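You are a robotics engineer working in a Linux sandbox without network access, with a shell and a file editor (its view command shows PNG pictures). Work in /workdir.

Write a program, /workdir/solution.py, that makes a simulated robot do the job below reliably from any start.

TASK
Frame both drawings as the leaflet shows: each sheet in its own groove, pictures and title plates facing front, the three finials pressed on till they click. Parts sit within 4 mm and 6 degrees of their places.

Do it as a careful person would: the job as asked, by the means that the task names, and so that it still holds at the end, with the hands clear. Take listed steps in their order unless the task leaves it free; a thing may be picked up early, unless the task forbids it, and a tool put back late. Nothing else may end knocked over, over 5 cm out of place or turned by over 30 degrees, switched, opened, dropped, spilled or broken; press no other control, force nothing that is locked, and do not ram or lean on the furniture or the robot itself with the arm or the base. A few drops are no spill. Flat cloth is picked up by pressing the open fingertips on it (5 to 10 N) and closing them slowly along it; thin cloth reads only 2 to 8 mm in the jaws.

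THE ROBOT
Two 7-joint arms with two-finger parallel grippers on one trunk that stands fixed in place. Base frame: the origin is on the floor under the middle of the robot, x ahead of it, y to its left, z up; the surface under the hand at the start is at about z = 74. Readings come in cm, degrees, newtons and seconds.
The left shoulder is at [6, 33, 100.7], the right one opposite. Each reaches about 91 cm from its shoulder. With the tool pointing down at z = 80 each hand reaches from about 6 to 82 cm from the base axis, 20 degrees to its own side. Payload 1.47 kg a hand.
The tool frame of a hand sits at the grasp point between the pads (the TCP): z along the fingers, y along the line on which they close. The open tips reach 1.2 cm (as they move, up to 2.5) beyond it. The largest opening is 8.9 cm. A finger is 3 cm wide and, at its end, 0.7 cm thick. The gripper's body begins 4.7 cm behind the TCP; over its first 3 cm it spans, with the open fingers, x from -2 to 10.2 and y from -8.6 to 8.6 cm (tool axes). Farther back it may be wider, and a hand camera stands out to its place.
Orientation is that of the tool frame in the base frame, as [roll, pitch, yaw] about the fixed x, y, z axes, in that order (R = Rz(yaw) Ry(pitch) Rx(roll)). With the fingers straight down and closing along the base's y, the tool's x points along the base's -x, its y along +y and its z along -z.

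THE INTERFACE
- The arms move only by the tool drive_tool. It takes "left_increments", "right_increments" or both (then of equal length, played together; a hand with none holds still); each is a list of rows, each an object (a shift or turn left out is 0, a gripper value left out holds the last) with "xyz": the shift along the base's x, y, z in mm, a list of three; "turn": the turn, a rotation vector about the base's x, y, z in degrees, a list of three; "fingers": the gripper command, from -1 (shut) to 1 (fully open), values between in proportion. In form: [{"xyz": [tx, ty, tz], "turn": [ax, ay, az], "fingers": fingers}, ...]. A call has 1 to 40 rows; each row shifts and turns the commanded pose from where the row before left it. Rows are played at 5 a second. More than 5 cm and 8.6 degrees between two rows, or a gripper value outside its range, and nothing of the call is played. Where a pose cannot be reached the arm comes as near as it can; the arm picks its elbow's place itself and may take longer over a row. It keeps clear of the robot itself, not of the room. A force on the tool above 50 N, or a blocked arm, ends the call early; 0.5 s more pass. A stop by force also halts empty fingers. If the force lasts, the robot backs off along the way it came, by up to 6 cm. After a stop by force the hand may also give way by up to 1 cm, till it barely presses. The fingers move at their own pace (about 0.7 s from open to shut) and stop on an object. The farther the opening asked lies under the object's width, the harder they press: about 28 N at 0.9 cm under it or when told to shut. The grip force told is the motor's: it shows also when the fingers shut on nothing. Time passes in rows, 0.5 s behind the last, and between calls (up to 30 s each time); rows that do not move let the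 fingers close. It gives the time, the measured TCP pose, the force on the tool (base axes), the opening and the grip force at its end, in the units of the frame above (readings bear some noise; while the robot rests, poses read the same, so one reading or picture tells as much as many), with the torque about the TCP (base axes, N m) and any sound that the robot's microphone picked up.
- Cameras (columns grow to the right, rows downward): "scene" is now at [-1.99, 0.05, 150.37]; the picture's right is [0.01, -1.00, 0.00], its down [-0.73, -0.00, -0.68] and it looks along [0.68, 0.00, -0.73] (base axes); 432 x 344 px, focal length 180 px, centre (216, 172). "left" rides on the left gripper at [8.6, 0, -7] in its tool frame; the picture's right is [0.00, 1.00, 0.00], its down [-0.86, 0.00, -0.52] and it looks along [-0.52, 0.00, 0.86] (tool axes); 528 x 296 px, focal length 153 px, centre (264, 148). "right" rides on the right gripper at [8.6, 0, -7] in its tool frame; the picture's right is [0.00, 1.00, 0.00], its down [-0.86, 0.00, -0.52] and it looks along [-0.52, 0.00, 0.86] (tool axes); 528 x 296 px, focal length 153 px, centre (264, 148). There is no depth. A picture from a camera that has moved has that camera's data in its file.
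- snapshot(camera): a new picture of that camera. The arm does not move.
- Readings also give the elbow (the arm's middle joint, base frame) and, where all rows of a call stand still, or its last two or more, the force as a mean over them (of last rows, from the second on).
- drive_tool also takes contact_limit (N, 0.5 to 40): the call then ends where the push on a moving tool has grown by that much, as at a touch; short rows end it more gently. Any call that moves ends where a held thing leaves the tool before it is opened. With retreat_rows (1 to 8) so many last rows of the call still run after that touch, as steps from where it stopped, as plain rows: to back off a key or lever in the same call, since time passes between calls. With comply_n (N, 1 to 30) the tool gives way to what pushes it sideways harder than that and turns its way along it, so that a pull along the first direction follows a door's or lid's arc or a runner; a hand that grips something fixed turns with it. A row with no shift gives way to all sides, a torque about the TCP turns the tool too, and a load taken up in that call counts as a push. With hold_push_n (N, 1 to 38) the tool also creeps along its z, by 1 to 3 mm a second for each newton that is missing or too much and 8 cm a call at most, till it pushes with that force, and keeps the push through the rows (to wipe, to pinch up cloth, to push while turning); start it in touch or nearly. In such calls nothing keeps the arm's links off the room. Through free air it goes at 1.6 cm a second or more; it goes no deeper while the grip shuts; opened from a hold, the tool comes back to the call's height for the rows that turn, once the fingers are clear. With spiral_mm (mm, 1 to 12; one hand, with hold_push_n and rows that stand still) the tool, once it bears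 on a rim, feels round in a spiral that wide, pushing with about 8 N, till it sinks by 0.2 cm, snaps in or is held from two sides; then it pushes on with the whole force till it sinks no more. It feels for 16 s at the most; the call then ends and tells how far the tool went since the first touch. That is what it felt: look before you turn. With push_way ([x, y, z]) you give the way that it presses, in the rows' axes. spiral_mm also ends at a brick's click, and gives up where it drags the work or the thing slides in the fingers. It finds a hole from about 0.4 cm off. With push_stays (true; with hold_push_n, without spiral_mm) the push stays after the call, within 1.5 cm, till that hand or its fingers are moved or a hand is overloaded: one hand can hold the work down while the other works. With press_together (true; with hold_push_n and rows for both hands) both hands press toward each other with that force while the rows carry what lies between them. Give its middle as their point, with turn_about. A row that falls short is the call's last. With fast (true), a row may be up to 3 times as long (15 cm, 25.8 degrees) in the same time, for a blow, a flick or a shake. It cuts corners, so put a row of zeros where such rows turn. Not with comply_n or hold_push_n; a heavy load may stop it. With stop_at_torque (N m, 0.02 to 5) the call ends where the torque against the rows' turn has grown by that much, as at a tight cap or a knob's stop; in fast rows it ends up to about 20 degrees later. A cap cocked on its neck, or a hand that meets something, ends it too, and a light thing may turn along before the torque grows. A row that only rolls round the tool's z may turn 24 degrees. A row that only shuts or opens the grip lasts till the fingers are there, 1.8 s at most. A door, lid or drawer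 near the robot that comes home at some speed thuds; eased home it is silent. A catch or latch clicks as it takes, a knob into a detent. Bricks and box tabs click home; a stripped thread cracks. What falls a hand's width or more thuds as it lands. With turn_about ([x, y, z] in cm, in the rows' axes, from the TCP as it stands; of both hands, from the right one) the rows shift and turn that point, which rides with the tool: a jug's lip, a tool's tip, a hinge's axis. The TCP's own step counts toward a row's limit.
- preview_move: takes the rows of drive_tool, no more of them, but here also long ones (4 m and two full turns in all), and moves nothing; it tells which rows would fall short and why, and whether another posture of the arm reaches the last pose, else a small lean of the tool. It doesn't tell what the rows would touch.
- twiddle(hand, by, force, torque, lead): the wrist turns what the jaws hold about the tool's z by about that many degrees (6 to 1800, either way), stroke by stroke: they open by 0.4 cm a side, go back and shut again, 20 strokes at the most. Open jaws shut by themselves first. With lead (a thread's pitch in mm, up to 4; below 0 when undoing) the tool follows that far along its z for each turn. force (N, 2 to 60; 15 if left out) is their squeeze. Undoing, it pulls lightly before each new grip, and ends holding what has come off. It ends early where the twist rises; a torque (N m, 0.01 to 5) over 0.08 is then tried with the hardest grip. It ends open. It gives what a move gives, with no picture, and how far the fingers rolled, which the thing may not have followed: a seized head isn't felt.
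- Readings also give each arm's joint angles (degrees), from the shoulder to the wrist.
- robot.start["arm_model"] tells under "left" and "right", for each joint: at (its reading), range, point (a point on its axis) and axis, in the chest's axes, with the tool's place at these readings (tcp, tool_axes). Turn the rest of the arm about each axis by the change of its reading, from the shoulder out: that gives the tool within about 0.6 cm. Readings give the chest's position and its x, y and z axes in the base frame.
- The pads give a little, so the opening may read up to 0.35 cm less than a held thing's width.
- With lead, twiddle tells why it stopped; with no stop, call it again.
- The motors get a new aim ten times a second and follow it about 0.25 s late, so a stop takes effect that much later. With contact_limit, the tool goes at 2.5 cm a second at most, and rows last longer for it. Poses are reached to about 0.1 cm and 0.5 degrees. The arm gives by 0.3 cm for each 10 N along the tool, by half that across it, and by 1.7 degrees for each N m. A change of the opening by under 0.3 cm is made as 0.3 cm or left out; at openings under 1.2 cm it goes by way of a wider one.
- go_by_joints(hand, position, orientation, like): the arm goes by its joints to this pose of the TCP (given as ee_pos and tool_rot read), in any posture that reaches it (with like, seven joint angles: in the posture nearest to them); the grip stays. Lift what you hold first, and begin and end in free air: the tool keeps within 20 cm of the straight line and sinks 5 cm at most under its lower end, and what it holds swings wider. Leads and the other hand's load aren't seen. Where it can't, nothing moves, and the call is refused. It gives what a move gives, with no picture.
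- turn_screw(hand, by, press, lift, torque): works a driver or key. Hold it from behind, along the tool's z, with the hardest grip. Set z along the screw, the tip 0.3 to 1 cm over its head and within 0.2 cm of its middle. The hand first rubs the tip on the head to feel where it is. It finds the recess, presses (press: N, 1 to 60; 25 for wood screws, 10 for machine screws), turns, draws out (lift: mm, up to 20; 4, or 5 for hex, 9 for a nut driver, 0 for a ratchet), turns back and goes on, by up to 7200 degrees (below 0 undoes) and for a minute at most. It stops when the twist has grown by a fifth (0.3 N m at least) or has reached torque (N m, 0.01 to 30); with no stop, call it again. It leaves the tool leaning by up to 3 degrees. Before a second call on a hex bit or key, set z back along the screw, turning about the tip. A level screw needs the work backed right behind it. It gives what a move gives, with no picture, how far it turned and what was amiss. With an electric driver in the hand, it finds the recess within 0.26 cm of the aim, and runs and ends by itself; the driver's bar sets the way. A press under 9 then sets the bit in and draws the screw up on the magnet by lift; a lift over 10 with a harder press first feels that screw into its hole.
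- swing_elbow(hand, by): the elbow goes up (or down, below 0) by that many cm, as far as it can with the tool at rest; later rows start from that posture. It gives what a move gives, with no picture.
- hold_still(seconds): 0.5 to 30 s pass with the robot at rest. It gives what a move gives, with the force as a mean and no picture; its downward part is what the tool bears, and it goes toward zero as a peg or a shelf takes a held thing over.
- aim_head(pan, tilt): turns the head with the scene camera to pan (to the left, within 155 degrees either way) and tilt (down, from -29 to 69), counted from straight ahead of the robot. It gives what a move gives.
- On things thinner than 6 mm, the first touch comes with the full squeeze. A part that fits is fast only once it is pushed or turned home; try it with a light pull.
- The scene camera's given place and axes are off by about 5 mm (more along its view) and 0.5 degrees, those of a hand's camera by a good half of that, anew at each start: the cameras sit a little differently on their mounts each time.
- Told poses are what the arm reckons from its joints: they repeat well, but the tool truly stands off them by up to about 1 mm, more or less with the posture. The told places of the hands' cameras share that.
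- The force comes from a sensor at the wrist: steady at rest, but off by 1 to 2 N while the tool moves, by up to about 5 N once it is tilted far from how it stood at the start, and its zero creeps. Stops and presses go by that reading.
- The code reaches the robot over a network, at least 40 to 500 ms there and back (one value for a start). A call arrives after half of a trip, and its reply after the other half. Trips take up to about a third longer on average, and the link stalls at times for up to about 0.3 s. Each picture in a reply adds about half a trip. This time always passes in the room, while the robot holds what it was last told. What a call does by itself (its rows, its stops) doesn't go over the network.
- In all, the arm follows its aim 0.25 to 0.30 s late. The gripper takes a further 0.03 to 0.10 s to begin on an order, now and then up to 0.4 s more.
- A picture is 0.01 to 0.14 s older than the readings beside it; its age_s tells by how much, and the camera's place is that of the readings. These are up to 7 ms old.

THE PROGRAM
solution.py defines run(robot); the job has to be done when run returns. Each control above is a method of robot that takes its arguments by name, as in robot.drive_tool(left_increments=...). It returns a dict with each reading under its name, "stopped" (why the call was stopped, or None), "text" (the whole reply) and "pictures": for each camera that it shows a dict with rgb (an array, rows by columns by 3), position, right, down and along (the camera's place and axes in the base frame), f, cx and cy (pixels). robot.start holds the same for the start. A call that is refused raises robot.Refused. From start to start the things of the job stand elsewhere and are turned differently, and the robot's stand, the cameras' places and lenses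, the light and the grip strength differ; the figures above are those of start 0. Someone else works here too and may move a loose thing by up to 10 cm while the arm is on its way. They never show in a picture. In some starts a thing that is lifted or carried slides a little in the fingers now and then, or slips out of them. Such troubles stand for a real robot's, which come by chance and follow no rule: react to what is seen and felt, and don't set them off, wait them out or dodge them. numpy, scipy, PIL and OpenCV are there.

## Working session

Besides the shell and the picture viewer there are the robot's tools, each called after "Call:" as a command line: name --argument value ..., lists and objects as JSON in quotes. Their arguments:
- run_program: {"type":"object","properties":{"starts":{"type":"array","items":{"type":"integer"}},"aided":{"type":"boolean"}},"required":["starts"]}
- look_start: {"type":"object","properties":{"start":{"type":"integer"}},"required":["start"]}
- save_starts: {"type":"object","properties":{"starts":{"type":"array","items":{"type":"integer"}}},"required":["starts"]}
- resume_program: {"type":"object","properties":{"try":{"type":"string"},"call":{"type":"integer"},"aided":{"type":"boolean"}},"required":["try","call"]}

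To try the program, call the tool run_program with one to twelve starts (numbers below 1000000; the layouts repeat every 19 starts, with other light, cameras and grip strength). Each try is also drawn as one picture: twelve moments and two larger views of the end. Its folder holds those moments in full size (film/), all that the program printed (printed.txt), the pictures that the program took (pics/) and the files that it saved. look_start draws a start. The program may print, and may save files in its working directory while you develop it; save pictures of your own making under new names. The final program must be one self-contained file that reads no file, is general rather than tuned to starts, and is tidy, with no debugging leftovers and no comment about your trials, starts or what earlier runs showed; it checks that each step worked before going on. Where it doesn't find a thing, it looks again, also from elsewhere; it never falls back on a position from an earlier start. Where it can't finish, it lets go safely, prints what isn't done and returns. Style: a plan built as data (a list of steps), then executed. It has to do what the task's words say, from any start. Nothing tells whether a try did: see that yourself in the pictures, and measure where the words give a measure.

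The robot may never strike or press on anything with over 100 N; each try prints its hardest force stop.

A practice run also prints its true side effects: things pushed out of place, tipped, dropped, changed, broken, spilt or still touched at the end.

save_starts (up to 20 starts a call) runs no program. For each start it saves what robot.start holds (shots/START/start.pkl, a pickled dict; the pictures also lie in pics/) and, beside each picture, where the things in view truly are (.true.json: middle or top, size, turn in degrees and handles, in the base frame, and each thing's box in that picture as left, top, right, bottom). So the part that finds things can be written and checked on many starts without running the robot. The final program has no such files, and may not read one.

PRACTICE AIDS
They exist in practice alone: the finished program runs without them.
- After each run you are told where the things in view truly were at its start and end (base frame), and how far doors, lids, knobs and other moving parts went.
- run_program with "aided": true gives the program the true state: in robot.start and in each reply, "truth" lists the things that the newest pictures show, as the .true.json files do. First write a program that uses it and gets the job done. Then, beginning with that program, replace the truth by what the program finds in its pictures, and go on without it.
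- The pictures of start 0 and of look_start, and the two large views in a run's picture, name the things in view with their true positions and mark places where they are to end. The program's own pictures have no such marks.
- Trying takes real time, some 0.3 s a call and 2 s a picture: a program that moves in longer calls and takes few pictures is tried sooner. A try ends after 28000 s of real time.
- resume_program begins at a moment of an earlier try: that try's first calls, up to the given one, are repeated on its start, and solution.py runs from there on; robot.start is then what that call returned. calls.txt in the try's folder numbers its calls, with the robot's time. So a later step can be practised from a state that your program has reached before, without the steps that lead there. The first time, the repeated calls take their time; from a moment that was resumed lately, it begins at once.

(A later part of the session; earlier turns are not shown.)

```bash
cd /workdir && cat src/h_motion.py src/j_plinth.py src/z_plan.py
```

```text
# ---------------------------------------------------------------------------- getting about

CEILING, ROOM, SLIDE = 116.0, 1.8, 2.4
HAND_CAMERA = pose((8.6, 0, -7)) @ spin(Y, -31) @ spin(Z, 90)


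def crossings(start, goal):
    """Lists of poses that lead to the goal: turning the short way, and with a whole turn more either way."""
    yield [goal]
    for whole in sorted((-360, 360), key=lambda turn: turn * between(start, goal)[1][2]):
        shares = np.linspace(0, 1, 7)[1:]
        yield [pose(at[:3, 3], (spin(Z, whole * share) @ at)[:3, :3]) for share in shares for at in [blend(start, goal, share)]]


def routes(shop, hand, goal, opening):
    """Paths that rise, cross clear of everything and come down to the goal, each with the joints at its end."""
    load = shop.carried_by(hand)
    obstacles = shop.obstacles(hand, *load)
    fingers = gripper(round(max(opening, hand.opening), 1))

    def clear(tool):
        return obstacles.gap(fingers, tool) > ROOM and all(
            obstacles.gap(part.shape, moved(tool @ part.place, -sag * Z)) > 0.5 * ROOM for part in load for sag in (0, SLIDE))

    start, reach = hand.aim, hand.chain.within_reach
    for leap, which in itertools.product((40, 90), range(3)):
        for height in np.arange(min(start[2, 3], goal[2, 3]), CEILING, 2.0):
            top, end = (at_height(at, max(at[2, 3], height)) for at in (start, goal))
            across = [reach(at) for at in [top] + stations(top, *list(crossings(top, end))[which])]
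            if all(map(clear, across[::-1])):
                path = [reach(at) for at in stations(start, top)] + across[1:]
                path += [reach(at) for at in stations(end, goal)[:-1]] + [goal]
                joints = hand.chain.follow(path, hand.joints, leap)
                if joints is not None:
                    yield path, joints
                    break


def best_route(shop, hand, goal, opening=None, onward=()):
    """The first route that ends in a posture from which the way leads on through other poses, or None."""
    for path, joints in routes(shop, hand, goal, opening or 0.0):
        if hand.chain.follow(map(hand.chain.within_reach, stations(goal, *onward)), joints) is not None and hand.gets_along(path):
            return path
    return None


def travel(shop, hand, goal, opening=None, onward=()):
    """Goes to a pose in free air, by way of the park where the arm's posture does not lead there."""
    park(shop, shop.other_hand(hand))
    path = best_route(shop, hand, goal, opening, onward)
    if path is None:
        park(shop, hand)
        path = best_route(shop, hand, goal, opening, onward) or best_route(shop, hand, goal, opening)
    if path is None:
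        raise Trouble(f"the {hand.side} hand finds no way to {np.round(goal[:3, 3])}")
    if hand.move(*path, opening=opening, rest=1):
        raise Trouble(f"the {hand.side} hand was stopped on its way")
    way, turn = apart(hand.pose, goal)
    if way > 0.6 or turn > 2.5:
        hand.aim = hand.pose
        raise Trouble(f"the {hand.side} hand fell short of {np.round(goal[:3, 3])}")


def way_out(tool):
    """The steepest direction in the plane of the pads."""
    return unit(Z - tool[2, 1] * tool[:3, 1])


def above(shop, hand, tool, opening, way=Z):
    """The lowest pose over a tool pose at which the gripper has room all round."""
    obstacles = shop.obstacles(hand, *shop.carried_by(hand))
    rise = next((z for z in np.arange(3.0, 20.0) if obstacles.gap(gripper(opening), moved(tool, z * way)) > ROOM + 0.2), 20.0)
    return hand.chain.within_reach(moved(tool, rise * way))


def park(shop, hand):
    """Takes a hand out of the way and sets its posture right again."""
    if apart(hand.aim, hand.park)[0] > 1:
        top = at_height(hand.aim, hand.park[2, 3])
        plain = [*map(hand.chain.within_reach, stations(hand.aim, top)), pose(hand.park[:3, 3], top[:3, :3])]
        if hand.move(*(best_route(shop, hand, hand.park) or plain)) or hand.pose[2, 3] < hand.park[2, 3] - 9:
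            raise Trouble(f"the {hand.side} hand does not get out of the way")
    if np.abs(hand.joints - hand.rest).max() > 20 or apart(hand.pose, hand.aim)[0] > 1:
        hand.swing_home()


def postures(hand, tool, obstacles):
    """The joint angles in which an arm comes to a pose from its park, turning one way round or the other."""
    for way in itertools.islice(crossings(hand.park, moved(tool, 10 * Z)), 2):
        path = [*map(hand.chain.within_reach, stations(hand.park, *way, pace=12, sweep=24)), tool]
        joints = hand.chain.follow(path, hand.rest, leap=70)
        if joints is not None and (lean(tool) < 25 or min(obstacles.gap(*arm) for arm in limbs(hand.chain, joints)[1:]) > 0):
            yield joints


def discomfort(hand, tool, obstacles):
    """What speaks against the posture that a pose needs; infinite where the arm does not get there."""
    efforts = []
    for joints in postures(hand, tool, obstacles):
        efforts.append(strain(joints))
        if abs(joints[6]) < 150:
            break
    return min(efforts, default=np.inf)


def viewpoint(shop, hand, body, used, distance):
    """A tool pose from which the hand's camera sees a body well, and otherwise than from the used ones."""
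    obstacles, others = shop.obstacles(hand), shop.things(body)
    points, choices = apply(body.pose, body.shape.filling), []
    for side, tilt, farther in itertools.product(range(0, 360, 30), (25, 0, -15), (0, 4, 9, 15)):
        tool = pointing_down((0, 0, 0), side, tilt)
        eye = tool @ HAND_CAMERA
        tool = moved(tool, body.middle - eye[:3, 3] - (distance + farther) * eye[:3, 2])
        if obstacles.gap(gripper(FULL_OPENING), tool) > ROOM + 0.2:
            eye = tool @ HAND_CAMERA
            again = max([eye[:3, 2] @ (at @ HAND_CAMERA)[:3, 2] for at in used], default=0.0)
            cost = 40 * screened(eye[:3, 3], points, others).mean() + 0.8 * farther + 50 * max(again - 0.6, 0)
            choices.append((cost + 0.02 * apart(hand.aim, tool)[1], tool))
    best = (np.inf, None)
    for cost, tool in sorted(choices, key=lambda choice: choice[0]):
        if cost > best[0]:
            break
        best = min(best, (cost + discomfort(hand, tool, obstacles), tool), key=lambda choice: choice[0])
    return best[1]


Grasp = namedtuple("Grasp", "cost tool")
Carry = namedtuple("Carry", "cost hand hold take leave stopover", defaults=[False])
RISES = (0.0, 1.5, 3.0, 5.0, 8.0, 12.0)
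MOST_LEAN = 62


class Stance:
    """A part at one pose, and how well a hand can hold it there.

    It may be let go `slack` above that pose, and has to be held just so from `mouth` above it.
    """

    def __init__(self, shop, hand, part, at, slack=0.0, mouth=0.0):
        self.hand, self.part, self.at, self.mouth, self.grasps = hand, part, at, mouth, {}
        self.obstacles, self.itself = shop.obstacles(hand, part), Obstacles([Placed(part.shape, at)])
        self.floors = np.linspace(0, slack, 12 if slack else 1)

    def tools(self, hold):
        return [tool for turn in self.part.kind.alike for tool in [self.at @ turn @ hold.tool] if lean(tool) < MOST_LEAN]

    def gap(self, hold, tool):
        return min(self.obstacles.gap(gripper(opening), tool) for opening in (hold.opening, hold.width))

    def objections(self, hold, tool):
        """The cost of leaning, of turning the hand, of a grip that has failed and of cloth between the fingers."""
        pinched = np.abs(apply(inverse(tool), self.part.folds) - 0.7 * Z) < (1.7, hold.opening / 2 + 0.4, 2.1)
        return (0.25 * lean(tool) + 0.03 * apart(tool, self.hand.aim)[1] + self.part.failures(self.hand, tool)
                + 8 * np.sqrt(pinched.all(axis=1).sum()))

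    def grasp(self, hold):
        """The best turn of a hold, with its cost."""
        key = (hold.tool.tobytes(), hold.opening)
        if key in self.grasps:
            return self.grasps[key]
        best = Grasp(np.inf, None)
        for cost, tool in sorted(((self.objections(hold, tool), tool) for tool in self.tools(hold)), key=lambda pair: pair[0]):
            floor = next((z for z in self.floors if self.gap(hold, moved(tool, z * Z)) > 0.12), None) if cost < best.cost else None
            way = way_out(tool)
            if floor is None or min(self.itself.gap(gripper(hold.opening), moved(tool, z * way)) for z in RISES) < 0.05:
                continue
            gap = min(self.gap(hold, moved(tool, floor * Z + z * way)) for z in RISES[1:])
            if gap > 0.12:
                cost += 20 * max(0.6 - gap, 0) + 15 * floor / (self.floors[-1] + 0.5)
                cost += max(discomfort(self.hand, moved(tool, z * Z), self.obstacles) for z in {floor, max(floor, self.mouth)})
                best = min(best, Grasp(cost, tool), key=lambda grasp: grasp.cost)
        return self.grasps.setdefault(key, best)


def plan_carry(start, target, limit=np.inf):
    """The best way, cheaper than the limit, to carry a part from one stance to another; or None."""
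    best = None
    for hold in start.part.kind.holds:
        if hold.cost < limit and target.tools(hold) and hold.cost + start.grasp(hold).cost < limit:
            cost = hold.cost + start.grasp(hold).cost + target.grasp(hold).cost
            if cost < limit:
                best, limit = Carry(cost, start.hand, hold, start.grasp(hold).tool, target.grasp(hold).tool), cost
    return best


# ---------------------------------------------------------------------------- sliding things over the table

class Floor:
    """The room that a body has when it is slid about. A state is the place of its middle and how far it has turned."""

    ORIGIN, FINE, CELL = np.array([0.0, -80.0]), 4, np.array([1.5, 1.5, 10.0])

    def __init__(self, shop, body, others=()):
        self.start, self.middle = body.pose, body.middle[:2]
        free = np.zeros((160 * self.FINE, 100 * self.FINE), np.uint8)
        cv2.rectangle(free, *self.cells([(TABLE_FRONT, shop.midline - SAFE_SIDE), (TABLE_BACK + 1, TABLE_SIDE)]).tolist(), 1, -1)
        for shape, at in [*shop.things(body), *others]:
            cv2.fillConvexPoly(free, cv2.convexHull(self.cells(apply(at, shape.corners)[:, :2])), 0)
        self.map = (cv2.distanceTransform(free, cv2.DIST_L2, 5) - cv2.distanceTransform(1 - free, cv2.DIST_L2, 5)) / self.FINE
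        outline = apply(body.pose, body.shape.corners)[:, :2] - self.middle
        outline = outline[ConvexHull(outline).vertices] @ (1, 1j)
        self.outline = np.concatenate([np.linspace(a, b, 1 + int(abs(b - a) / 1.5)) for a, b in zip(outline, np.roll(outline, 1))])
        self.units = np.array([1, 1, np.radians(body.shape.radius / 2)])

    def cells(self, points):
        return np.round((points - self.ORIGIN) * self.FINE).astype(np.int32).clip(0, (100 * self.FINE - 1, 160 * self.FINE - 1))

    def room(self, states):
        points = (states[..., :2] @ (1, 1j))[..., None] + np.exp(1j * np.radians(states[..., 2:])) * self.outline
        cells = self.cells(np.stack([points.real, points.imag], axis=-1))
        return self.map[cells[..., 1], cells[..., 0]].min(axis=-1)

    def pose(self, state):
        return shift(*state[:2]) @ spin(Z, state[2]) @ shift(*-self.middle) @ self.start

    def state(self, at):
        change = at @ inverse(self.start)
        return np.r_[apply(change, np.r_[self.middle, 0])[:2], bearing(change[:3, 0])]

    def courses(self, goals):
        """For each state that can be reached, cheapest first: its cost and the poses on the way to it."""
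        home = np.r_[self.middle, 0]
        low = np.r_[((15, -TABLE_SIDE) - self.middle) // self.CELL[:2], -27].astype(int)
        steps = np.moveaxis(np.indices((48, int(2 * TABLE_SIDE / self.CELL[1]) + 2, 55)), 0, -1)
        states = home + (steps + low) * self.CELL
        rooms = np.array([self.room(layer) for layer in states])
        least = min(self.room(home) - 0.5, 0.3)
        tolls = np.where(rooms > least, 1 + 3 * (2 - rooms).clip(0) ** 2, np.inf).ravel()
        nodes = np.arange(rooms.size).reshape(rooms.shape)
        pairs = [(np.delete(nodes, -1, axis).ravel(), np.delete(nodes, 0, axis).ravel()) for axis in range(3)]
        costs = np.concatenate([(tolls[a] + tolls[b]) / 2 * size for (a, b), size in zip(pairs, self.CELL * self.units)])
        graph = sparse.csr_matrix((costs, np.concatenate(pairs, axis=1)), shape=(rooms.size,) * 2)
        totals, before = dijkstra(graph, directed=False, indices=nodes[tuple(-low)], return_predecessors=True)
        goals = [goal + (0, 0, whole) for goal in goals for whole in (-360, 0, 360) if abs(goal[2] + whole) < 270]
        ends = [nodes[tuple((np.round((goal - home) / self.CELL).astype(int) - low).clip(0, np.array(nodes.shape) - 1))] for goal in goals]
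        for node, goal in sorted(zip(ends, goals), key=lambda pair: totals[pair[0]]):
            if np.isfinite(totals[node]):
                chain = [node]
                while before[chain[-1]] >= 0:
                    chain.append(before[chain[-1]])
                yield totals[node], self.straightened(np.vstack([states.reshape(-1, 3)[chain[::-1]], goal]))

    def straightened(self, states):
        rooms, first, poses = self.room(states), 0, [self.start]
        while first < len(states) - 1:
            for last in range(len(states) - 1, first, -1):
                line = np.linspace(states[first], states[last], 2 + int(np.linalg.norm((states[last] - states[first]) * self.units)))
                if self.room(line).mean() > min(rooms[first:last + 1].mean(), 2.0) - 0.3 and (
                        self.room(line).min() > min(rooms[first:last + 1].min(), 1.5) - 0.2):
                    break
            poses += map(self.pose, line[1:])
            first = last
        return poses


Shove = namedtuple("Shove", "cost hand hold course", defaults=[None] * 3)


def best_shove(shop, body, course, holds, limit=np.inf):
    """The hand and the hold by which a body is slid the farthest along a course in comfort."""
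    best = Shove(limit)
    marks = sorted({*range(0, len(course), 3), len(course) - 1})
    for hand in shop.hands.values():
        obstacles, standing = shop.obstacles(hand, body), Obstacles(shop.things(body, *shop.stands))
        for hold in sorted(holds, key=lambda hold: hold.cost):
            tools, fingers = [at @ hold.tool for at in course], gripper(hold.opening)
            cost = hold.cost + 0.01 * np.dot(apart(tools[0], hand.park), (10, 1)) + 2 * body.failures(hand, tools[0])
            if cost > best.cost or min(obstacles.gap(fingers, moved(tools[0], z * Z)) for z in (0.5, 3, 6)) < 0.4:
                continue
            cost += 15 * max(1.2 - standing.gap(fingers, tools[0]), 0)
            for joints in postures(hand, tools[0], obstacles):
                worst = strain(joints)
                for mark in marks[1:]:
                    joints = hand.chain.follow([tools[mark]], joints)
                    if joints is None or obstacles.gap(fingers, moved(tools[mark], 0.5 * Z)) < 0.4 or cost + worst > best.cost:
                        break
                    worst = max(worst, strain(joints))
                    total = cost + worst + (10 + 40 * (1 - mark / marks[-1]) if mark < marks[-1] else 0)
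                    best = min(best, Shove(total, hand, hold, course[:mark + 1]), key=lambda shove: shove.cost)
    return best


def socket_holds():
    """Ways to pinch the plinth between its front and a socket, with the corner of one fingertip in the socket."""
    result = []
    for socket, tilt, side in itertools.product((0, -1, 1), (30, -30), (1, -1)):
        way = apply(spin(Y, tilt), -Z)
        corner = (socket * POST_PITCH - 0.32 * np.sign(way[0]), -2.08, -0.42)
        tool = frame(corner, way, side * X)
        result.append(Hold(tool @ shift(1.5 * np.sign(tool[2, 0]), 0, -tip_reach(6.2)), 5.05, 6.2, 8 * abs(socket) + 2 * (tool[2, 0] < 0)))
    return result


def shove_plinth(shop, hand, hold, course):
    plinth = shop.plinth
    travel(shop, hand, above(shop, hand, course[0] @ hold.tool, hold.opening), hold.opening, [at @ hold.tool for at in course[::4]])
    anchor(shop, plinth, shop.look(hand.side), apply(course[0] @ hold.tool, 2 * Z))
    error = inverse(course[0]) @ levelled(plinth.pose, PLINTH_TOP)
    tools = [at @ blend(error, SAME, min(i / 6, 1)) @ hold.tool for i, at in enumerate(course)]
    hand.move(moved(tools[0], 1.0 * Z))
    hand.move(tools[0], pace=0.25, contact_limit=3)
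    gripped = hand.pose[2, 3] < tools[0][2, 3] + 0.2
    if gripped:
        hand.fingers(0)
        gripped = abs(hand.opening - hold.width) < 0.4
        if gripped:
            with contextlib.suppress(Slipped):
                hand.move(*tools[1:], pace=0.4, contact_limit=25)
            plinth.put(levelled(hand.pose @ inverse(hold.tool), PLINTH_TOP))
        hand.fingers(hold.opening)
    hand.nudge(7 * Z, rest=1)
    if not gripped:
        raise Trouble("the plinth could not be gripped")
    anchor(shop, plinth, shop.look(hand.side), plinth.middle)


def bring_plinth(shop):
    """Slides the plinth to where both hands work well, with its front to the robot."""
    nearest = min(body.middle[0] for body in shop.racks.values())
    place = shift(np.clip(nearest - 10, 48, 54), shop.midline, PLINTH_TOP) @ spin(Z, -90)
    for _ in range(8):
        shop.plinth.put(levelled(shop.plinth.pose, PLINTH_TOP))
        way, turn = apart(shop.plinth.pose, place)
        if way < 3.5 and turn < 8 and abs(shop.plinth.pose[1, 3] - place[1, 3]) < 1.5:
            return
        floor = Floor(shop, shop.plinth)
        _, course = next(floor.courses([floor.state(moved(place, x * X)) for x in (0, -1.5, -3)]), (None, None))
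        shove = course and best_shove(shop, shop.plinth, course, socket_holds())
        if not shove or shove.hand is None:
            raise Trouble("the plinth is hemmed in")
        shove_plinth(shop, *shove[1:])
    raise Trouble("the plinth does not come to its place")


# ---------------------------------------------------------------------------- the plan

Step = namedtuple("Step", "stage words action arguments")
TRIES, ROUNDS = 4, 3


def clear_hands(shop):
    for hand in shop.hands.values():
        park(shop, hand)


def make_plan():
    """The steps in the leaflet's order. Those of one stage may be done in any order."""
    def stage(kind, places, action=fit_part):
        return [Step(kind, f"fit the {place} {kind}", action, (f"{place} {kind}",)) for place in places]

    return [Step("survey", "find the kit", survey, ()),
            Step("plinth", "set the plinth ready", bring_plinth, ()),
            *stage("post", ("left", "right", "middle")),
            *stage("backing", SIGNS),
            *stage("drawing", SIGNS),
            *stage("mount", SIGNS),
            *stage("pane", SIGNS),
            *stage("rail", ("top",)),
            *stage("finial", ("right", "left", "middle"), press_finial),
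            *stage("title plate", SIGNS),
            Step("end", "take the hands clear", clear_hands, ())]


def regain(shop):
    """After trouble: takes the hands out of the way and looks for what has been moved."""
    for hand in shop.hands.values():
        hand.aim = hand.pose
        for part in shop.carried_by(hand):
            if hand.opening < 0.12:
                part.lose()
    clear_hands(shop)
    find_stands(shop)


def empty_hands(shop):
    """Puts down what a hand still holds and takes the hands clear."""
    with contextlib.suppress(Trouble):
        for part in shop.parts.values():
            if part.held:
                put_aside(shop, part.carrier, part)
        clear_hands(shop)


def attempt(shop, step):
    """Does one step, trying again after trouble; tells whether it is done."""
    for _ in range(TRIES):
        try:
            step.action(shop, *step.arguments)
            return True
        except Trouble as trouble:
            print(f"{step.words}: {trouble}")
            if isinstance(trouble, Blocked):
                break
        with contextlib.suppress(Trouble):
            regain(shop)
    empty_hands(shop)
    return False


def run(robot):
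    shop, waiting = Shop(robot), make_plan()
    while waiting:
        stage = [step for step in waiting if step.stage == waiting[0].stage]
        for step in stage * ROUNDS:
            if step in waiting and attempt(shop, step):
                waiting.remove(step)
        if any(step in waiting for step in stage):
            print("Not done: " + "; ".join(step.words for step in waiting))
            return
    print("The frame is built.")
```

```bash
cd /workdir && cat src/i_find.py
```

```text
# ---------------------------------------------------------------------------- finding parts

Sighting = namedtuple("Sighting", "pose merit")


def home_of(shop, part):
    return shop.racks[part.side].pose @ part.home


def seat_of(shop, part):
    return shop.plinth.pose @ part.seat


def about_middle(shape, turn):
    return pose(shape.middle) @ turn @ pose(-shape.middle)


def underside(shape, at):
    return apply(at, shape.corners)[:, 2].min()


def settled(shop, part, at):
    """The pose, put right where the part nearly rests in one of its usual ways; else None."""
    up = at[2, :3]
    downs = [sign * rest[2, :3] for rest in part.kind.rests for sign in ((1,) if rest is SAME else (1, -1))]
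    if part.kind is KNOB:
        downs = [Z, np.r_[np.sin(np.radians(85)) * unit(up[:2] + 1e-9), np.cos(np.radians(85))]]
    nearest = max(downs, key=lambda way: way @ up)
    change = about_middle(part.shape, pose(axes=Rotation.align_vectors([up], [nearest])[0].as_matrix()))
    if np.linalg.norm(apply(change, part.shape.corners) - part.shape.corners, axis=1).max() > 0.8:
        return None
    at = at @ change
    ground = shop.ground(apply(at, part.shape.filling))[:, 2].max()
    gap = underside(part.shape, at) - ground
    return moved(at, -gap * Z) if abs(gap) < 0.7 else None


def sight(shop, part, views, evidence, start):
    """Fits a loose part to the views. Its merit, up to 1, tells how well edges and colour agree."""
    others, lever = shop.things(part), np.degrees(0.3 / part.shape.radius)

    def fitted(at, spread, bonus):
        fit = fit_edges([(part.shape, SAME)], at, spread, views, others, pose(apply(at, part.shape.middle)))
        edges = fit.share * fit.support / (fit.support + 2) * (apply(fit.pose, part.shape.middle)[0] < TABLE_BACK - 2)
        sunk = max(TABLE - 0.15 - underside(part.shape, fit.pose), 0)
        return Sighting(fit.pose, bonus - 0.3 * sunk + np.sqrt(edges * evidence.overlap(Placed(part.shape, fit.pose))))

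    free = fitted(start, [0.3] * 3 + [2 * lever] * 3, 0.0)
    rests = [settled(shop, part, at) for at in (free.pose, start)]
    resting = [fitted(at, [0.2, 0.2, 0.04, 0.2, 0.2, lever], 0.05) for at in rests if at is not None]
    return max([free] + resting, key=lambda seen: seen.merit)


def best_way_round(shop, part, views, evidence, at):
    """The best sighting near a pose, also with the part turned end for end and rolled over."""
    turns = [SAME] if at[2, 2] > 0.9 else [SAME, spin(at[2, :3] * (1, 1, 0), 180)]
    if part.shape.flat:
        turns = [SAME, spin(Y, 90)]
    rolls = [SAME, spin(Z, 90)] if part.shape is POST else [SAME]
    starts = [at @ about_middle(part.shape, turn @ roll) for turn in turns for roll in rolls]
    return max((sight(shop, part, views, evidence, start) for start in starts), key=lambda seen: seen.merit)


def beneath(part, at):
    """Whether a lost part was last seen right over this pose, so that it may have dropped into it."""
    return part.last_seen is not None and np.linalg.norm(between(at, part.last_seen)[0][:2]) < 3 and apart(at, part.last_seen)[1] < 25


def hunt(shop, part, views, about=None, within=None):
    """The likeliest place of a loose part in the views, on the whole table or near a spot."""
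    evidence, shape = Evidence(views, part.shape.colours[0], shop.things(part)), part.shape
    spots = shop.spots(min(1.0, shape.radius / 4), about, within)
    starts = [at for rest in part.kind.rests for at in evidence.sweep(shape, [rest], spots, 2)]
    tumble = np.r_[[shape.radius / 10] * 3, 8, 8, 8]
    tumbled = evidence.sweep(shape, part.kind.rests, spots + 0.4 * shape.radius * Z, 1) + starts[::2]
    if shape.radius > 3:
        scattered = [evidence.improve(shape, at, 1.5 * tumble) for at in evidence.scatter(shape, spots, 16)]
        tumbled += evidence.choose(shape, np.array(scattered), 4)
    starts += [evidence.improve(shape, evidence.improve(shape, start, tumble), tumble / 2) for start in tumbled]
    starts += [at for at in (home_of(shop, part), seat_of(shop, part)) if beneath(part, at)]
    best = max((sight(shop, part, views, evidence, start) for start in starts), key=lambda seen: seen.merit)
    return max(best, best_way_round(shop, part, views, evidence, best.pose), key=lambda seen: seen.merit)


def presence(shop, part, views, at):
    """How well the views show the part at a pose: above 0.45 if it is there."""
    others = shop.things(part)
    fit = fit_edges([(part.shape, SAME)], at, [0.08, 0.08, 0.05, 1.2, 0.3, 0.5], views, others)
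    if COLOURS[part.shape.colours[0]].faint:
        return fit.share + 0.15
    return fit.share + 0.2 * Evidence(views, part.shape.colours[0], others).on(part.shape.filling, fit.pose[None])[0]


def pieces_of(shop, body):
    return [(body.shape, SAME)] + [(part.shape, part.place) for part in shop.carried_by(body) if part.kind is not PANE]


def refit(shop, body, views, start, spread, about=None, focus=np.inf):
    """Fits a rack or the plinth, with all that stands in it."""
    return fit_edges(pieces_of(shop, body), start, spread, views, shop.things(body, *shop.carried_by(body)), about, focus)


def find_stand(shop, body, views, spots, yaws):
    """Looks for a rack or the plinth on these spots of the table; tells whether it is there."""
    evidence = Evidence(views, body.shape.colours[0], shop.things(body, *shop.carried_by(body)))
    top, starts = PLINTH_TOP if body is shop.plinth else RACK_TOP, []
    for found in evidence.sweep(body.shape, [SAME], spots, 3, yaws):
        if body is shop.plinth:
            found = evidence.improve(body.shape, levelled(found, top), np.array([1, 1, 0, 0, 0, 4]))
            starts += [found, found @ HALF_TURN]
        else:
            starts += [levelled(found, top) @ shift(x, y) for x in (-2, 0, 2) for y in (-2, 0, 2)]
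    fits = [refit(shop, body, views, start, [1, 1, 0.1, 0.1, 0.1, 3]) for start in starts]
    fit = max(fits, key=lambda fit: fit.support * fit.share)
    if body.known:
        kept = refit(shop, body, views, body.pose, [0.2, 0.2, 0.1, 0.1, 0.1, 0.5])
        if kept.support * kept.share > 0.85 * fit.support * fit.share:
            return True
    if fit.share > 0.55:
        body.put(levelled(fit.pose, top))
        body.complaints = 0
    return fit.share > 0.55


def find_stands(shop):
    """Finds racks and plinth with the scene camera, turning the head where one does not show."""
    missing = shop.stands
    for aim in (None, (0, 55), (20, 50), (-20, 50)):
        if aim is not None:
            shop.link.call("aim_head", pan=aim[0], tilt=aim[1])
        views, spots = [shop.look("scene")], shop.spots(1.0)
        spots[:, 2] = TABLE
        for body in list(missing):
            sign = next((SIGNS[side] for side, one in shop.racks.items() if one is body), 0)
            if find_stand(shop, body, views, spots[sign * spots[:, 1] >= 10 * abs(sign)], (0,) if sign else range(0, 180, 12)):
                missing.remove(body)
        if not missing:
            return views[0]
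    raise Trouble(f"the {missing[0].name} is not to be seen")


def anchor(shop, body, view, spot):
    """Puts a rack or the plinth where a close view has it, most exactly near a spot. Raises if it has been moved."""
    start = levelled(body.pose, PLINTH_TOP if body is shop.plinth else RACK_TOP)
    about = pose(spot, start[:3, :3])
    fit = refit(shop, body, [view], start, [0.2, 0.2, 0.015, 0.04, 0.04, 0.6], about)
    if fit.length < 25:
        return fit
    if fit.share < 0.56:
        wide = refit(shop, body, [view], start, [0.8, 0.8, 0.015, 0.04, 0.04, 3.0], about)
        fit = wide if wide.share > fit.share + 0.08 else fit
    if fit.share < 0.52 - 0.08 * body.complaints:
        body.complaints += 1
        raise Trouble(f"the {body.name} is not where it was")
    body.put(refit(shop, body, [view], fit.pose, [0.15, 0.15, 0.05, 0.15, 0.15, 0.3], about, focus=8).pose)
    return fit


def stripes(view, others, at):
    """How strongly the +x face of a post at this pose shows grooves; None where the view does not tell."""
    across = np.arange(-2, 2, 0.1) * GROOVE_PITCH
    points = apply(at, corners([1.1], across, np.arange(1.5, 12.6, 1.0))).reshape(len(across), -1, 3)
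    pixels, depth = view.project(points)
    seen = view.shows(pixels, depth).all(axis=0) & ~view.hidden(points[::13].reshape(-1, 3), others).reshape(4, -1).any(axis=0)
    seen &= unit(view.pose[:3, 3] - points[20, 5]) @ at[:3, 0] > 0.3
    seen &= np.linalg.norm(pixels[-1] - pixels[0], axis=1) > 11
    if seen.sum() < 3:
        return None
    lightness = view.sample(view.tints[0], pixels[:, seen])
    lightness -= np.polynomial.polynomial.polyvander(across, 1) @ np.polynomial.polynomial.polyfit(across, lightness, 1)
    return float(np.abs((lightness * np.exp(2j * np.pi * across / GROOVE_PITCH)[:, None]).mean()))


def grooves_turned(shop, part, views):
    """Whether an end post has its grooves on the other side than thought; None where the views do not tell."""
    faces = [[stripes(view, shop.things(part), part.pose @ turn) for view in views] for turn in (SAME, HALF_TURN)]
    front, back = (max((value for value in face if value is not None), default=None) for face in faces)
    if front is not None and back is not None:
        return back > front
    if front is not None or back is not None:
        return front < 0.025 if back is None else back > 0.025
    return None


def ink(shop, part, views, at):
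    """How much darker than its paper the front of a drawing at this pose is, on a grid; NaN where no view shows it."""
    points = apply(at, corners(np.linspace(-4.2, 4.2, 15), [-SHEET_THICKNESS / 2], np.linspace(2, 12, 18)))
    total, count = np.zeros(len(points)), np.zeros(len(points))
    for view in views:
        pixels, depth = view.project(points)
        seen = view.shows(pixels, depth) & ~view.hidden(points, shop.things(part))
        if unit(points.mean(axis=0) - view.pose[:3, 3]) @ at[:3, 1] > 0.35 and seen.mean() > 0.5:
            lightness = view.sample(cv2.GaussianBlur(view.tints[0], (0, 0), 0.3 * view.focal / depth.mean()), pixels)
            total, count = total + seen * (np.median(lightness[seen]) - lightness), count + seen
    return total / np.where(count > 0, count, np.nan)


def resemblance(shop, part, views, at):
    """From -0.5 to 0.5, how well the views show the drawing's picture on a sheet at this pose; 0 if they do not tell."""
    both = np.array([part.picture, ink(shop, part, views, at)])
    both = both[:, ~np.isnan(both).any(axis=0)]
    if both.shape[1] < 80:
        return 0.0
    (learnt, shared), (_, seen) = np.cov(both)
    return shared / np.sqrt(learnt * max(seen, 0.2 * learnt)) - 0.5


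def right_way_round(shop, part, views, at, before):
    """Of the poses with the same outline, the one that is turned least from before, unless a picture says otherwise.
    A plain sheet has its top at its higher end."""
    def merit(turned):
        told = turned[2, 2] if part.picture is None else resemblance(shop, part, views, turned)
        return told - 0.0005 * apart(turned, before)[1]

    turns = [SAME] + [about_middle(part.shape, spin(axis, 180)) for axis in (X, Y, Z) if part.shape.flat]
    return max((at @ turn for turn in turns), key=merit)


def lodge(shop, part):
    """Where a loose part stands just as in its home or its seat, it is taken to be there.
    A plate may lean too far in its slot, so it is not taken to be seated."""
    places = [(shop.racks[part.side], part.home)] + [(shop.plinth, part.seat)] * (part.kind.name != "plate")
    for (carrier, place), turn in itertools.product(places, part.kind.alike):
        there = carrier.pose @ place @ turn
        tilt = np.degrees(np.arccos(min(there[:3, 2] @ part.pose[:3, 2], 1)))
        if np.linalg.norm(apply(there, part.shape.middle) - part.middle) < 0.4 and tilt < 6 and apart(there, part.pose)[1] < 15:
            part.put(there, carrier)


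def folds_near(shop, part, views):
    """Points beside a part that the cloth on the table may take up."""
    outline = apply(part.pose, part.shape.corners)
    low, high = outline.min(axis=0) - 3, outline.max(axis=0) + 3
    points = corners(np.arange(low[0], high[0], 0.6), np.arange(low[1], high[1], 0.6), TABLE + np.arange(0.2, 5, 0.6))
    points = points[part.shape.distance(apply(inverse(part.pose), points)) > 0]
    return points[Evidence(views, "cloth", shop.things()).at(points) > 0.6]


def inspect(shop, part):
    """Looks at a loose part from several sides and notes how it lies; tells whether it was there."""
    hand, views, used = shop.hands_for(part.middle)[0], [], []
    for count in range(1, 6):
        tool = viewpoint(shop, hand, part, used, 15 + 0.8 * part.shape.radius)
        if tool is None:
            break
        used.append(tool)
        try:
            travel(shop, hand, tool, FULL_OPENING)
        except Trouble:
            continue
        views.append(shop.look(hand.side))
        if len(views) >= 2:
            evidence = Evidence(views, part.shape.colours[0], shop.things(part))
            seen = best_way_round(shop, part, views, evidence, part.pose)
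            if seen.merit < 0.72:
                seen = max(seen, hunt(shop, part, views, part.middle, 13), key=lambda one: one.merit)
            if seen.merit > 0.5:
                part.put(right_way_round(shop, part, views, seen.pose, part.pose))
                turned_over = grooves_turned(shop, part, views) if part.kind is END_POST else False
                if turned_over:
                    part.put(part.pose @ HALF_TURN)
                unread = part.picture is not None and part.pose[2, 1] < 0.7 and resemblance(shop, part, views, part.pose) == 0
                if turned_over is not None and seen.merit > 0.8 - 0.05 * count and not (unread and count < 5):
                    part.folds = folds_near(shop, part, views)
                    lodge(shop, part)
                    return True
    return False


def overview(shop, hand, spot, sides=(0, 45, 90)):
    """Views of the table around a spot, from above and from aslant."""
    views = []
    for side in sides:
        tilt = 25 * max(1 - abs(side) / 75, 0)
        back = heading(side * hand.sign) * (2.5 - side / 14) - 9.5 * X
        goal = hand.chain.within_reach(pointing_down(np.r_[spot[:2], 100.0] + back, side * hand.sign, tilt))
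        try:
            travel(shop, hand, above(shop, hand, moved(goal, -3 * Z), FULL_OPENING), FULL_OPENING)
            views.append(shop.look(hand.side))
        except Trouble:
            continue
    return views


def survey(shop):
    """Finds the racks, the plinth and the parts, and learns how the cameras sit on their mounts."""
    for hand in shop.hands.values():
        hand.swing_home()
    for part in shop.parts.values():
        part.place, part.carrier = part.home, shop.racks[part.side]
    scene, views = find_stands(shop), {}
    for side, hand in shop.hands.items():
        views[side] = [shop.look(side)] + overview(shop, hand, shop.racks[side].pose[:3, 3], (90, 45, 0, -60))
        park(shop, hand)
        if len(views[side]) < 4:
            raise Trouble(f"the {side} rack could not be looked over")
        learn_mount(shop, views[side][1:], [shop.racks[side], shop.plinth])
    learn_mount(shop, [scene], shop.stands, trusted=True)
    shop.leaflet.put(shift(max(body.middle[0] for body in shop.racks.values()) + 15.7, shop.midline, TABLE) @ spin(Y, 30) @ spin(Z, -90))
    spots = shop.spots(2.0) + Z
    blue = Evidence([scene] + views["left"] + views["right"], "cloth", shop.things()).at(spots) > 0.6
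    shop.cloth = [Placed(TUFT, pose(spot)) for spot in spots[blue]]
    gone = [part for part in shop.parts.values() if presence(shop, part, views[part.side][1:], part.pose) < 0.45]
    for part in shop.parts.values():
        if part in gone:
            part.lose()
        elif part.kind.name == "drawing":
            part.picture = ink(shop, part, [scene], part.pose)
    for part in gone:
        seen = hunt(shop, part, views[part.side], part.last_seen[:3, 3], 14 + 2.5 * part.shape.radius)
        if seen.merit > 0.45:
            part.put(seen.pose)


def learn_mount(shop, views, bodies, trusted=False):
    """Calibrates the camera of these views on racks and plinth, whose places improve too unless they are trusted."""
    rough = [1.0, 1.0, 0.3, 0.3, 0.3, 1.5]
    for spread in (rough, [0.25, 0.25, 0.2, 0.3, 0.3, 0.5], [0.1, 0.1, 0.1, 0.15, 0.15, 0.15]):
        sightings = []
        for body in bodies:
            others = shop.things(body)
            pieces = pieces_of(shop, body) if spread is rough else [(body.shape, SAME)]
            fits = [fit_edges(pieces, body.pose, spread, [view], others) for view in views]
            matches = [match for fit in fits if fit.share > 0.45 for match in fit.matches]
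            sightings.append((body.pose, ARM_DOUBT if trusted else ON_TABLE, matches))
        for body, at in zip(bodies, calibrate(views[0].camera, sightings)):
            if not trusted:
                body.put(at)
```

```bash
cd /workdir && cat src/k_fit.py
```

```text
# ---------------------------------------------------------------------------- taking and fitting parts

AWKWARD, HEAVIEST = 60, 3.0


def whereabouts(shop, part):
    """The places where a lost part may be, likeliest first, each with what carries it there. Looks about as needed."""
    spot, home = part.last_seen[:3, 3], home_of(shop, part)
    hand = shop.hands_for(spot)[0]
    park(shop, hand)
    views = [shop.look("scene")] + overview(shop, hand, spot)
    seen = hunt(shop, part, views, spot, 26)
    if seen.merit > 0.55:
        yield seen.pose, None
    near = np.linalg.norm(home[:2, 3] - spot[:2]) < 12
    if near and len(part.shunned) < 2 and seen.merit < 0.75 and presence(shop, part, views[1:], home) > 0.5:
        yield home, shop.racks[part.side]
    if 0.4 < seen.merit <= 0.55:
        yield seen.pose, None
    for hand in shop.hands_for(spot):
        views += [view for x in (45, 68) for view in overview(shop, hand, (x, 28 * hand.sign), (0, 90))]
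        seen = hunt(shop, part, views)
        if seen.merit > 0.4:
            yield seen.pose, None


def locate(shop, part):
    """Makes sure of where a part is before it is reached for."""
    if part.known and (part.carrier is not None or inspect(shop, part)):
        return
    if part.known:
        part.lose()
    for at, carrier in whereabouts(shop, part):
        part.put(at if carrier else right_way_round(shop, part, [], at, part.last_seen), carrier)
        if carrier or inspect(shop, part):
            return
        part.place = None
    raise Trouble(f"the {part.name} is not to be found")


def seat_stance(shop, hand, part):
    return Stance(shop, hand, part, seat_of(shop, part), 0.6 * part.kind.inside, part.kind.mouth + 0.4)


def best_carry(shop, part):
    """The best way to the seat: with the hand on the part's side, or with the other one where that is awkward."""
    best = None
    for extra, hand in zip((0, 12), shop.hands_for(part.middle)):
        limit = np.inf if best is None else best.cost - extra
        if limit > 18:
            carry = plan_carry(Stance(shop, hand, part, part.pose), seat_stance(shop, hand, part), limit)
            best = best if carry is None else carry._replace(cost=carry.cost + extra)
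    return best


def free_place(shop, part, hand, turn):
    """A pose in which a part, turned so, rests on the table near a hand and clear of all else; or None."""
    others, at = Obstacles(shop.things(part)), turn @ pose(-part.shape.middle)
    at = moved(at, (TABLE - underside(part.shape, at)) * Z)
    spots = [moved(at, (x, y * hand.sign, 0)) for x, y in ((38, 32), (36, 42), (36, 24), (46, 46), (32, 14))]
    return next((spot for spot in spots if others.gap(part.shape, spot) > 3.5), None)


def stops(shop, hand, part):
    """The ways to put a part down, each with what speaks against it; the last is to keep it turned as it is."""
    for cost, turn in [(0, turn) for turn in part.kind.stops] + [(25, pose(axes=part.pose[:3, :3]))]:
        place = free_place(shop, part, hand, turn)
        if place is not None:
            yield cost, Stance(shop, hand, part, place, 1.2)


def stopover(shop, part, limit):
    """A carry to a place on the table from which the part goes to its seat at less than this cost in all; or None.
    As a last resort it only brings the part into the open."""
    for hand in shop.hands_for(part.middle):
        start, seat, best = Stance(shop, hand, part, part.pose), seat_stance(shop, hand, part), None
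        for cost, stop in stops(shop, hand, part):
            first = plan_carry(start, stop, limit - cost)
            if first:
                second = plan_carry(Stance(shop, hand, part, stop.at), seat, min(limit - first.cost, AWKWARD))
                cost += first.cost + (second.cost if second else 2 * AWKWARD)
                if cost < limit:
                    best, limit = first._replace(stopover=True), cost - 8
        if best is not None:
            return best
    return None


def choose_carry(shop, part):
    """The way to the seat or, where that is awkward, to a place where the part lies better; or None."""
    carry = best_carry(shop, part)
    if carry is None or carry.cost > AWKWARD:
        carry = stopover(shop, part, np.inf if carry is None else carry.cost) or carry
    return carry


def confirm(shop, part, view):
    """Corrects a part's place by a view from just above it. Raises if it is no longer there."""
    if part.carrier is not None:
        anchor(shop, part.carrier, view, part.middle)
        there = presence(shop, part, [view], part.pose) > 0.3
    else:
        fit = fit_edges([(part.shape, SAME)], part.pose, [0.12, 0.12, 0.05, 0.3, 0.3, 1.0], [view], shop.things(part), pose(part.middle))
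        overlap = Evidence([view], part.shape.colours[0], shop.things(part)).overlap(Placed(part.shape, fit.pose))
        there = fit.share * max(overlap, 0.35 * COLOURS[part.shape.colours[0]].faint) > 0.15
        part.put(fit.pose)
    if not there:
        part.lose()
        raise Trouble(f"the {part.name} is not where it was")


def take(shop, part, carry):
    """Grips a part and lifts it out."""
    hand, hold = carry.hand, carry.hold
    grip, way = inverse(part.pose) @ carry.take, way_out(carry.take)
    part.shunned.append((hand, carry.take))
    travel(shop, hand, above(shop, hand, carry.take, hold.opening, way), hold.opening, [at_height(carry.leave, carry.take[2, 3] + 10)])
    confirm(shop, part, shop.look(hand.side))
    goal = part.pose @ grip
    hover = moved(goal, (between(goal, hand.aim)[0] @ way - 1.2) * way)
    hand.move(*map(hand.chain.within_reach, stations(hand.aim, hover, pace=1.0)), rest=1)
    unladen = hand.force
    descent = [*map(hand.chain.within_reach, stations(hand.aim, goal, pace=0.5)[:-1]), goal]
    hand.move(*map(hand.corrected, descent), contact_limit=5)
    if hand.pose[2, 3] < goal[2, 3] + 0.35:
        if part.shape.flat and abs(part.pose[2, 1]) > 0.95:
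            hand.nudge(-0.8 * Z, pace=0.12, contact_limit=1.5)
            hand.move(hand.aim @ shift(z=tip_reach(hold.opening) - tip_reach(hold.width)))
        missed = untwist(inverse(hand.pose) @ goal) * (1, 0, 1, 0, 1, 0)
        hand.fingers(0)
        if abs(hand.opening - hold.width) < min(0.4, 0.6 * hold.width):
            doubt = (0.07, part.kind.wobble) if part.carrier is not None else (0.12, max(part.kind.wobble, 1.0))
            part.take_up(carry, twist(missed) @ inverse(grip), doubt)
            hand.nudge(2.0 * way, pace=0.7)
            if hand.force[2] > unladen[2] - HEAVIEST:
                return
            hand.nudge(-2.0 * way, pace=0.4, contact_limit=10)
        hand.fingers(hold.opening)
    part.lose()
    hand.move(above(shop, hand, goal, hold.opening, way))
    raise Trouble(f"the {part.name} could not be gripped")


def check_grip(hand, part):
    if hand.opening < 0.12:
        raise Slipped(f"the {hand.side} hand lost the {part.name}")


def measure(shop, hand, part):
    """Looks at the frame and at how the part sits in the fingers; tells whether it is the right way round."""
    check_grip(hand, part)
    mouth = apply(seat_of(shop, part), (part.kind.mouth + part.shape.low[2]) * Z)
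    views = [shop.look(hand.side)]
    anchor(shop, shop.plinth, views[0], mouth)
    if part.shape.radius > 8 and part.kind is not TOP_RAIL:
        scene = shop.look("scene")
        fit = refit(shop, shop.plinth, [scene], shop.plinth.pose, [0.15, 0.15, 0.15, 0.02, 0.02, 0.02], pose(mouth))
        if fit.share > 0.5:
            scene.camera.offset = inverse(scene.told) @ shop.plinth.pose @ inverse(fit.pose) @ scene.pose
            views.append(scene)
    others, pieces = shop.things(part), [(part.shape, SAME)]
    spread = [part.doubt[0], 0.02, 0.15, 0.1, part.doubt[1], part.kind.slew]
    fits = [(fit_edges(pieces, moved(hand.pose @ part.gripped, -slide * Z), spread, views, others, hand.pose), slide)
            for slide in np.arange(0, 3, 0.4)]
    wariness = fits[0][0].length * 0.035
    fit, slide = max(fits, key=lambda pair: pair[0].support - 0.35 * pair[0].length
                     - wariness * (abs(pair[1] - part.slide) + 1.5 * (pair[1] != part.slide)))
    if fit.share > 0.3:
        part.put(fit.pose, hand)
        part.slide = slide
    if part.strayed and part.picture is not None:
        part.put(right_way_round(shop, part, views, part.pose, part.pose), hand)
    return apart(part.place, part.gripped)[1] < 90


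def aim_over_seat(shop, hand, part, height, offset=(0, 0)):
    """The pose to tell the hand so that its part stands this high over the seat."""
    seat = seat_of(shop, part)
    target = min((seat @ turn for turn in part.kind.alike), key=lambda at: apart(at, part.pose)[1])
    return hand.corrected(moved(target, seat[:3, :3] @ (*offset, height)) @ inverse(part.place))


def height_over_seat(shop, part):
    return (inverse(seat_of(shop, part)) @ part.pose)[2, 3]


def lowest_height(shop, hand, part):
    """How near to its seat the part can be brought before the fingers meet something."""
    obstacles = shop.obstacles(hand, part)
    return next((z for z in np.arange(-0.8, part.kind.mouth, 0.1)
                 if obstacles.gap(gripper(round(hand.opening, 1)), aim_over_seat(shop, hand, part, z)) > 0.1), part.kind.mouth)


def hover_over_seat(shop, hand, part):
    """Where the hand holds its part to look at it and at its seat. The rail is held in front, or it would hide the pins."""
    carry = part.carry
    leave = min(seat_stance(shop, hand, part).tools(carry.hold), key=lambda tool: apart(tool, carry.leave)[1], default=carry.leave)
    aside = -4.5 * shop.plinth.pose[:3, 1] * (part.kind is TOP_RAIL)
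    return above(shop, hand, moved(leave, aside + (part.kind.mouth + SLIDE - 2.0) * Z), carry.hold.opening)


def insert(shop, hand, part):
    """Lowers the held part into its seat; where it meets a rim, tries beside that spot."""
    kind = part.kind
    if kind is TOP_RAIL:
        hand.move(aim_over_seat(shop, hand, part, height_over_seat(shop, part)))
    hand.move(aim_over_seat(shop, hand, part, kind.mouth + 1.0), pace=1.0, contact_limit=5)
    for count in range(24):
        if count % 6 == 0:
            hand.move(rest=1)
            measure(shop, hand, part)
        offset = 0.6 * np.sqrt(count) * heading(137.5 * count)[:2] * kind.play
        floor = lowest_height(shop, hand, part)
        hand.move(aim_over_seat(shop, hand, part, kind.mouth + 0.35, offset), pace=1.0, rest=1)
        first = max(floor, kind.mouth - 1.2)
        met = hand.move(aim_over_seat(shop, hand, part, first, offset), pace=0.2, contact_limit=3.5)
        if not met and first > floor:
            hand.nudge((floor - first) * Z, pace=0.5 if first - floor > 2 else 0.2, contact_limit=6)
        check_grip(hand, part)
        if height_over_seat(shop, part) < kind.inside:
            return
        hand.nudge((kind.mouth + 0.5 - height_over_seat(shop, part)) * Z, pace=1.0)
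    raise Trouble(f"the {part.name} does not go in")


def let_go(hand, opening):
    hand.fingers(opening)
    hand.nudge(1.5 * way_out(hand.aim), pace=0.7)


def withdraw(shop, hand, opening):
    hand.move(above(shop, hand, hand.aim, opening, way_out(hand.aim)), rest=1)


def set_down(shop, hand, part, goal):
    """Lowers the held part onto the table, with the hand near the given pose."""
    opening = part.carry.hold.opening
    travel(shop, hand, above(shop, hand, moved(goal, 1.5 * Z), opening))
    hand.move(hand.corrected(moved(goal, -0.5 * Z)), pace=0.25, contact_limit=3)
    check_grip(hand, part)
    part.put(goal @ part.place)
    let_go(hand, opening)
    withdraw(shop, hand, opening)


def put_aside(shop, hand, part):
    """Puts the held part down in the way that suits the grip best."""
    hold, best = part.carry.hold._replace(tool=inverse(part.place)), Grasp(np.inf, None)
    for cost, stop in stops(shop, hand, part):
        grasp = stop.grasp(hold)
        if cost + grasp.cost <= best.cost:
            best = Grasp(cost + grasp.cost, stop.at @ hold.tool if grasp.tool is None else grasp.tool)
    if best.tool is None:
        raise Trouble(f"there is no room to put the {part.name} down")
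    set_down(shop, hand, part, best.tool)


def check_seated(shop, hand, part):
    view = shop.look(hand.side)
    anchor(shop, shop.plinth, view, part.middle)
    if presence(shop, part, [view], part.pose) < 0.3:
        part.lose()
        raise Trouble(f"the {part.name} is not in its place")


def deliver(shop, hand, part):
    """Takes the held part to its seat, or to the place where it is to be taken anew."""
    part.shunned.clear()
    if part.carry.stopover:
        set_down(shop, hand, part, part.carry.leave)
        return
    travel(shop, hand, hover_over_seat(shop, hand, part))
    if not measure(shop, hand, part):
        put_aside(shop, hand, part)
        return
    insert(shop, hand, part)
    part.place, part.carrier = part.seat, shop.plinth
    let_go(hand, part.carry.hold.opening)
    check_seated(shop, hand, part)
    withdraw(shop, hand, part.carry.hold.opening)


def fit_part(shop, name):
    """Takes a part from where it is and puts it into its seat."""
    part = shop.parts[name]
    for _ in range(7):
        if not part.held:
            locate(shop, part)
            if part.carrier is shop.plinth:
                return
            carry = choose_carry(shop, part)
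            if carry is not None:
                take(shop, part, carry)
            elif part.carrier is None and (part.shape.flat or part.put_off):
                recover(shop, part)
            else:
                part.put_off = True
                raise Blocked(f"the {name} cannot be taken as it lies")
        if part.held:
            deliver(shop, part.carrier, part)
    if part.carrier is not shop.plinth:
        raise Trouble(f"the {name} does not come to lie well")


def press_finial(shop, name):
    """Presses a finial down with the shut fingertips till it clicks."""
    fit_part(shop, name)
    part = shop.parts[name]
    top = apply(part.pose, FINIAL.high[2] * Z)
    hand = shop.hands_for(top + 3 * SIGNS[part.side] * Y)[0]
    touch = pointing_down(top + tip_reach(0) * Z, bearing(top - hand.chain.points[0]))
    travel(shop, hand, above(shop, hand, touch, 3.0), 3.0)
    check_seated(shop, hand, part)
    touch = pose(apply(part.pose, FINIAL.high[2] * Z) + tip_reach(0) * Z, touch[:3, :3])
    hand.move(moved(touch, 1.2 * Z), opening=0.0, rest=3)
    free = hand.force
    shop.link.heard("snap")
    hand.move(moved(touch, -0.6 * Z), pace=0.2, contact_limit=3)
    start, clicked = hand.pose, False
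    for _ in range(16):
        clicked, push = shop.link.heard("snap"), (hand.force - free)[2]
        if clicked or push > 46.5 or hand.pose[2, 3] < touch[2, 3] - 1.5:
            break
        drift = (start[:3, 3] - hand.pose[:3, 3]) * (1, 1, 0)
        hand.nudge(drift - np.clip((48 - push) * 0.04, 0.1, 0.4) * Z, pace=0.12, rest=1)
    hand.move(moved(start, 0.5 * Z), pace=0.7)
    hand.move(above(shop, hand, start, 0.0))
    if not clicked:
        raise Trouble(f"the {name} did not click")
```

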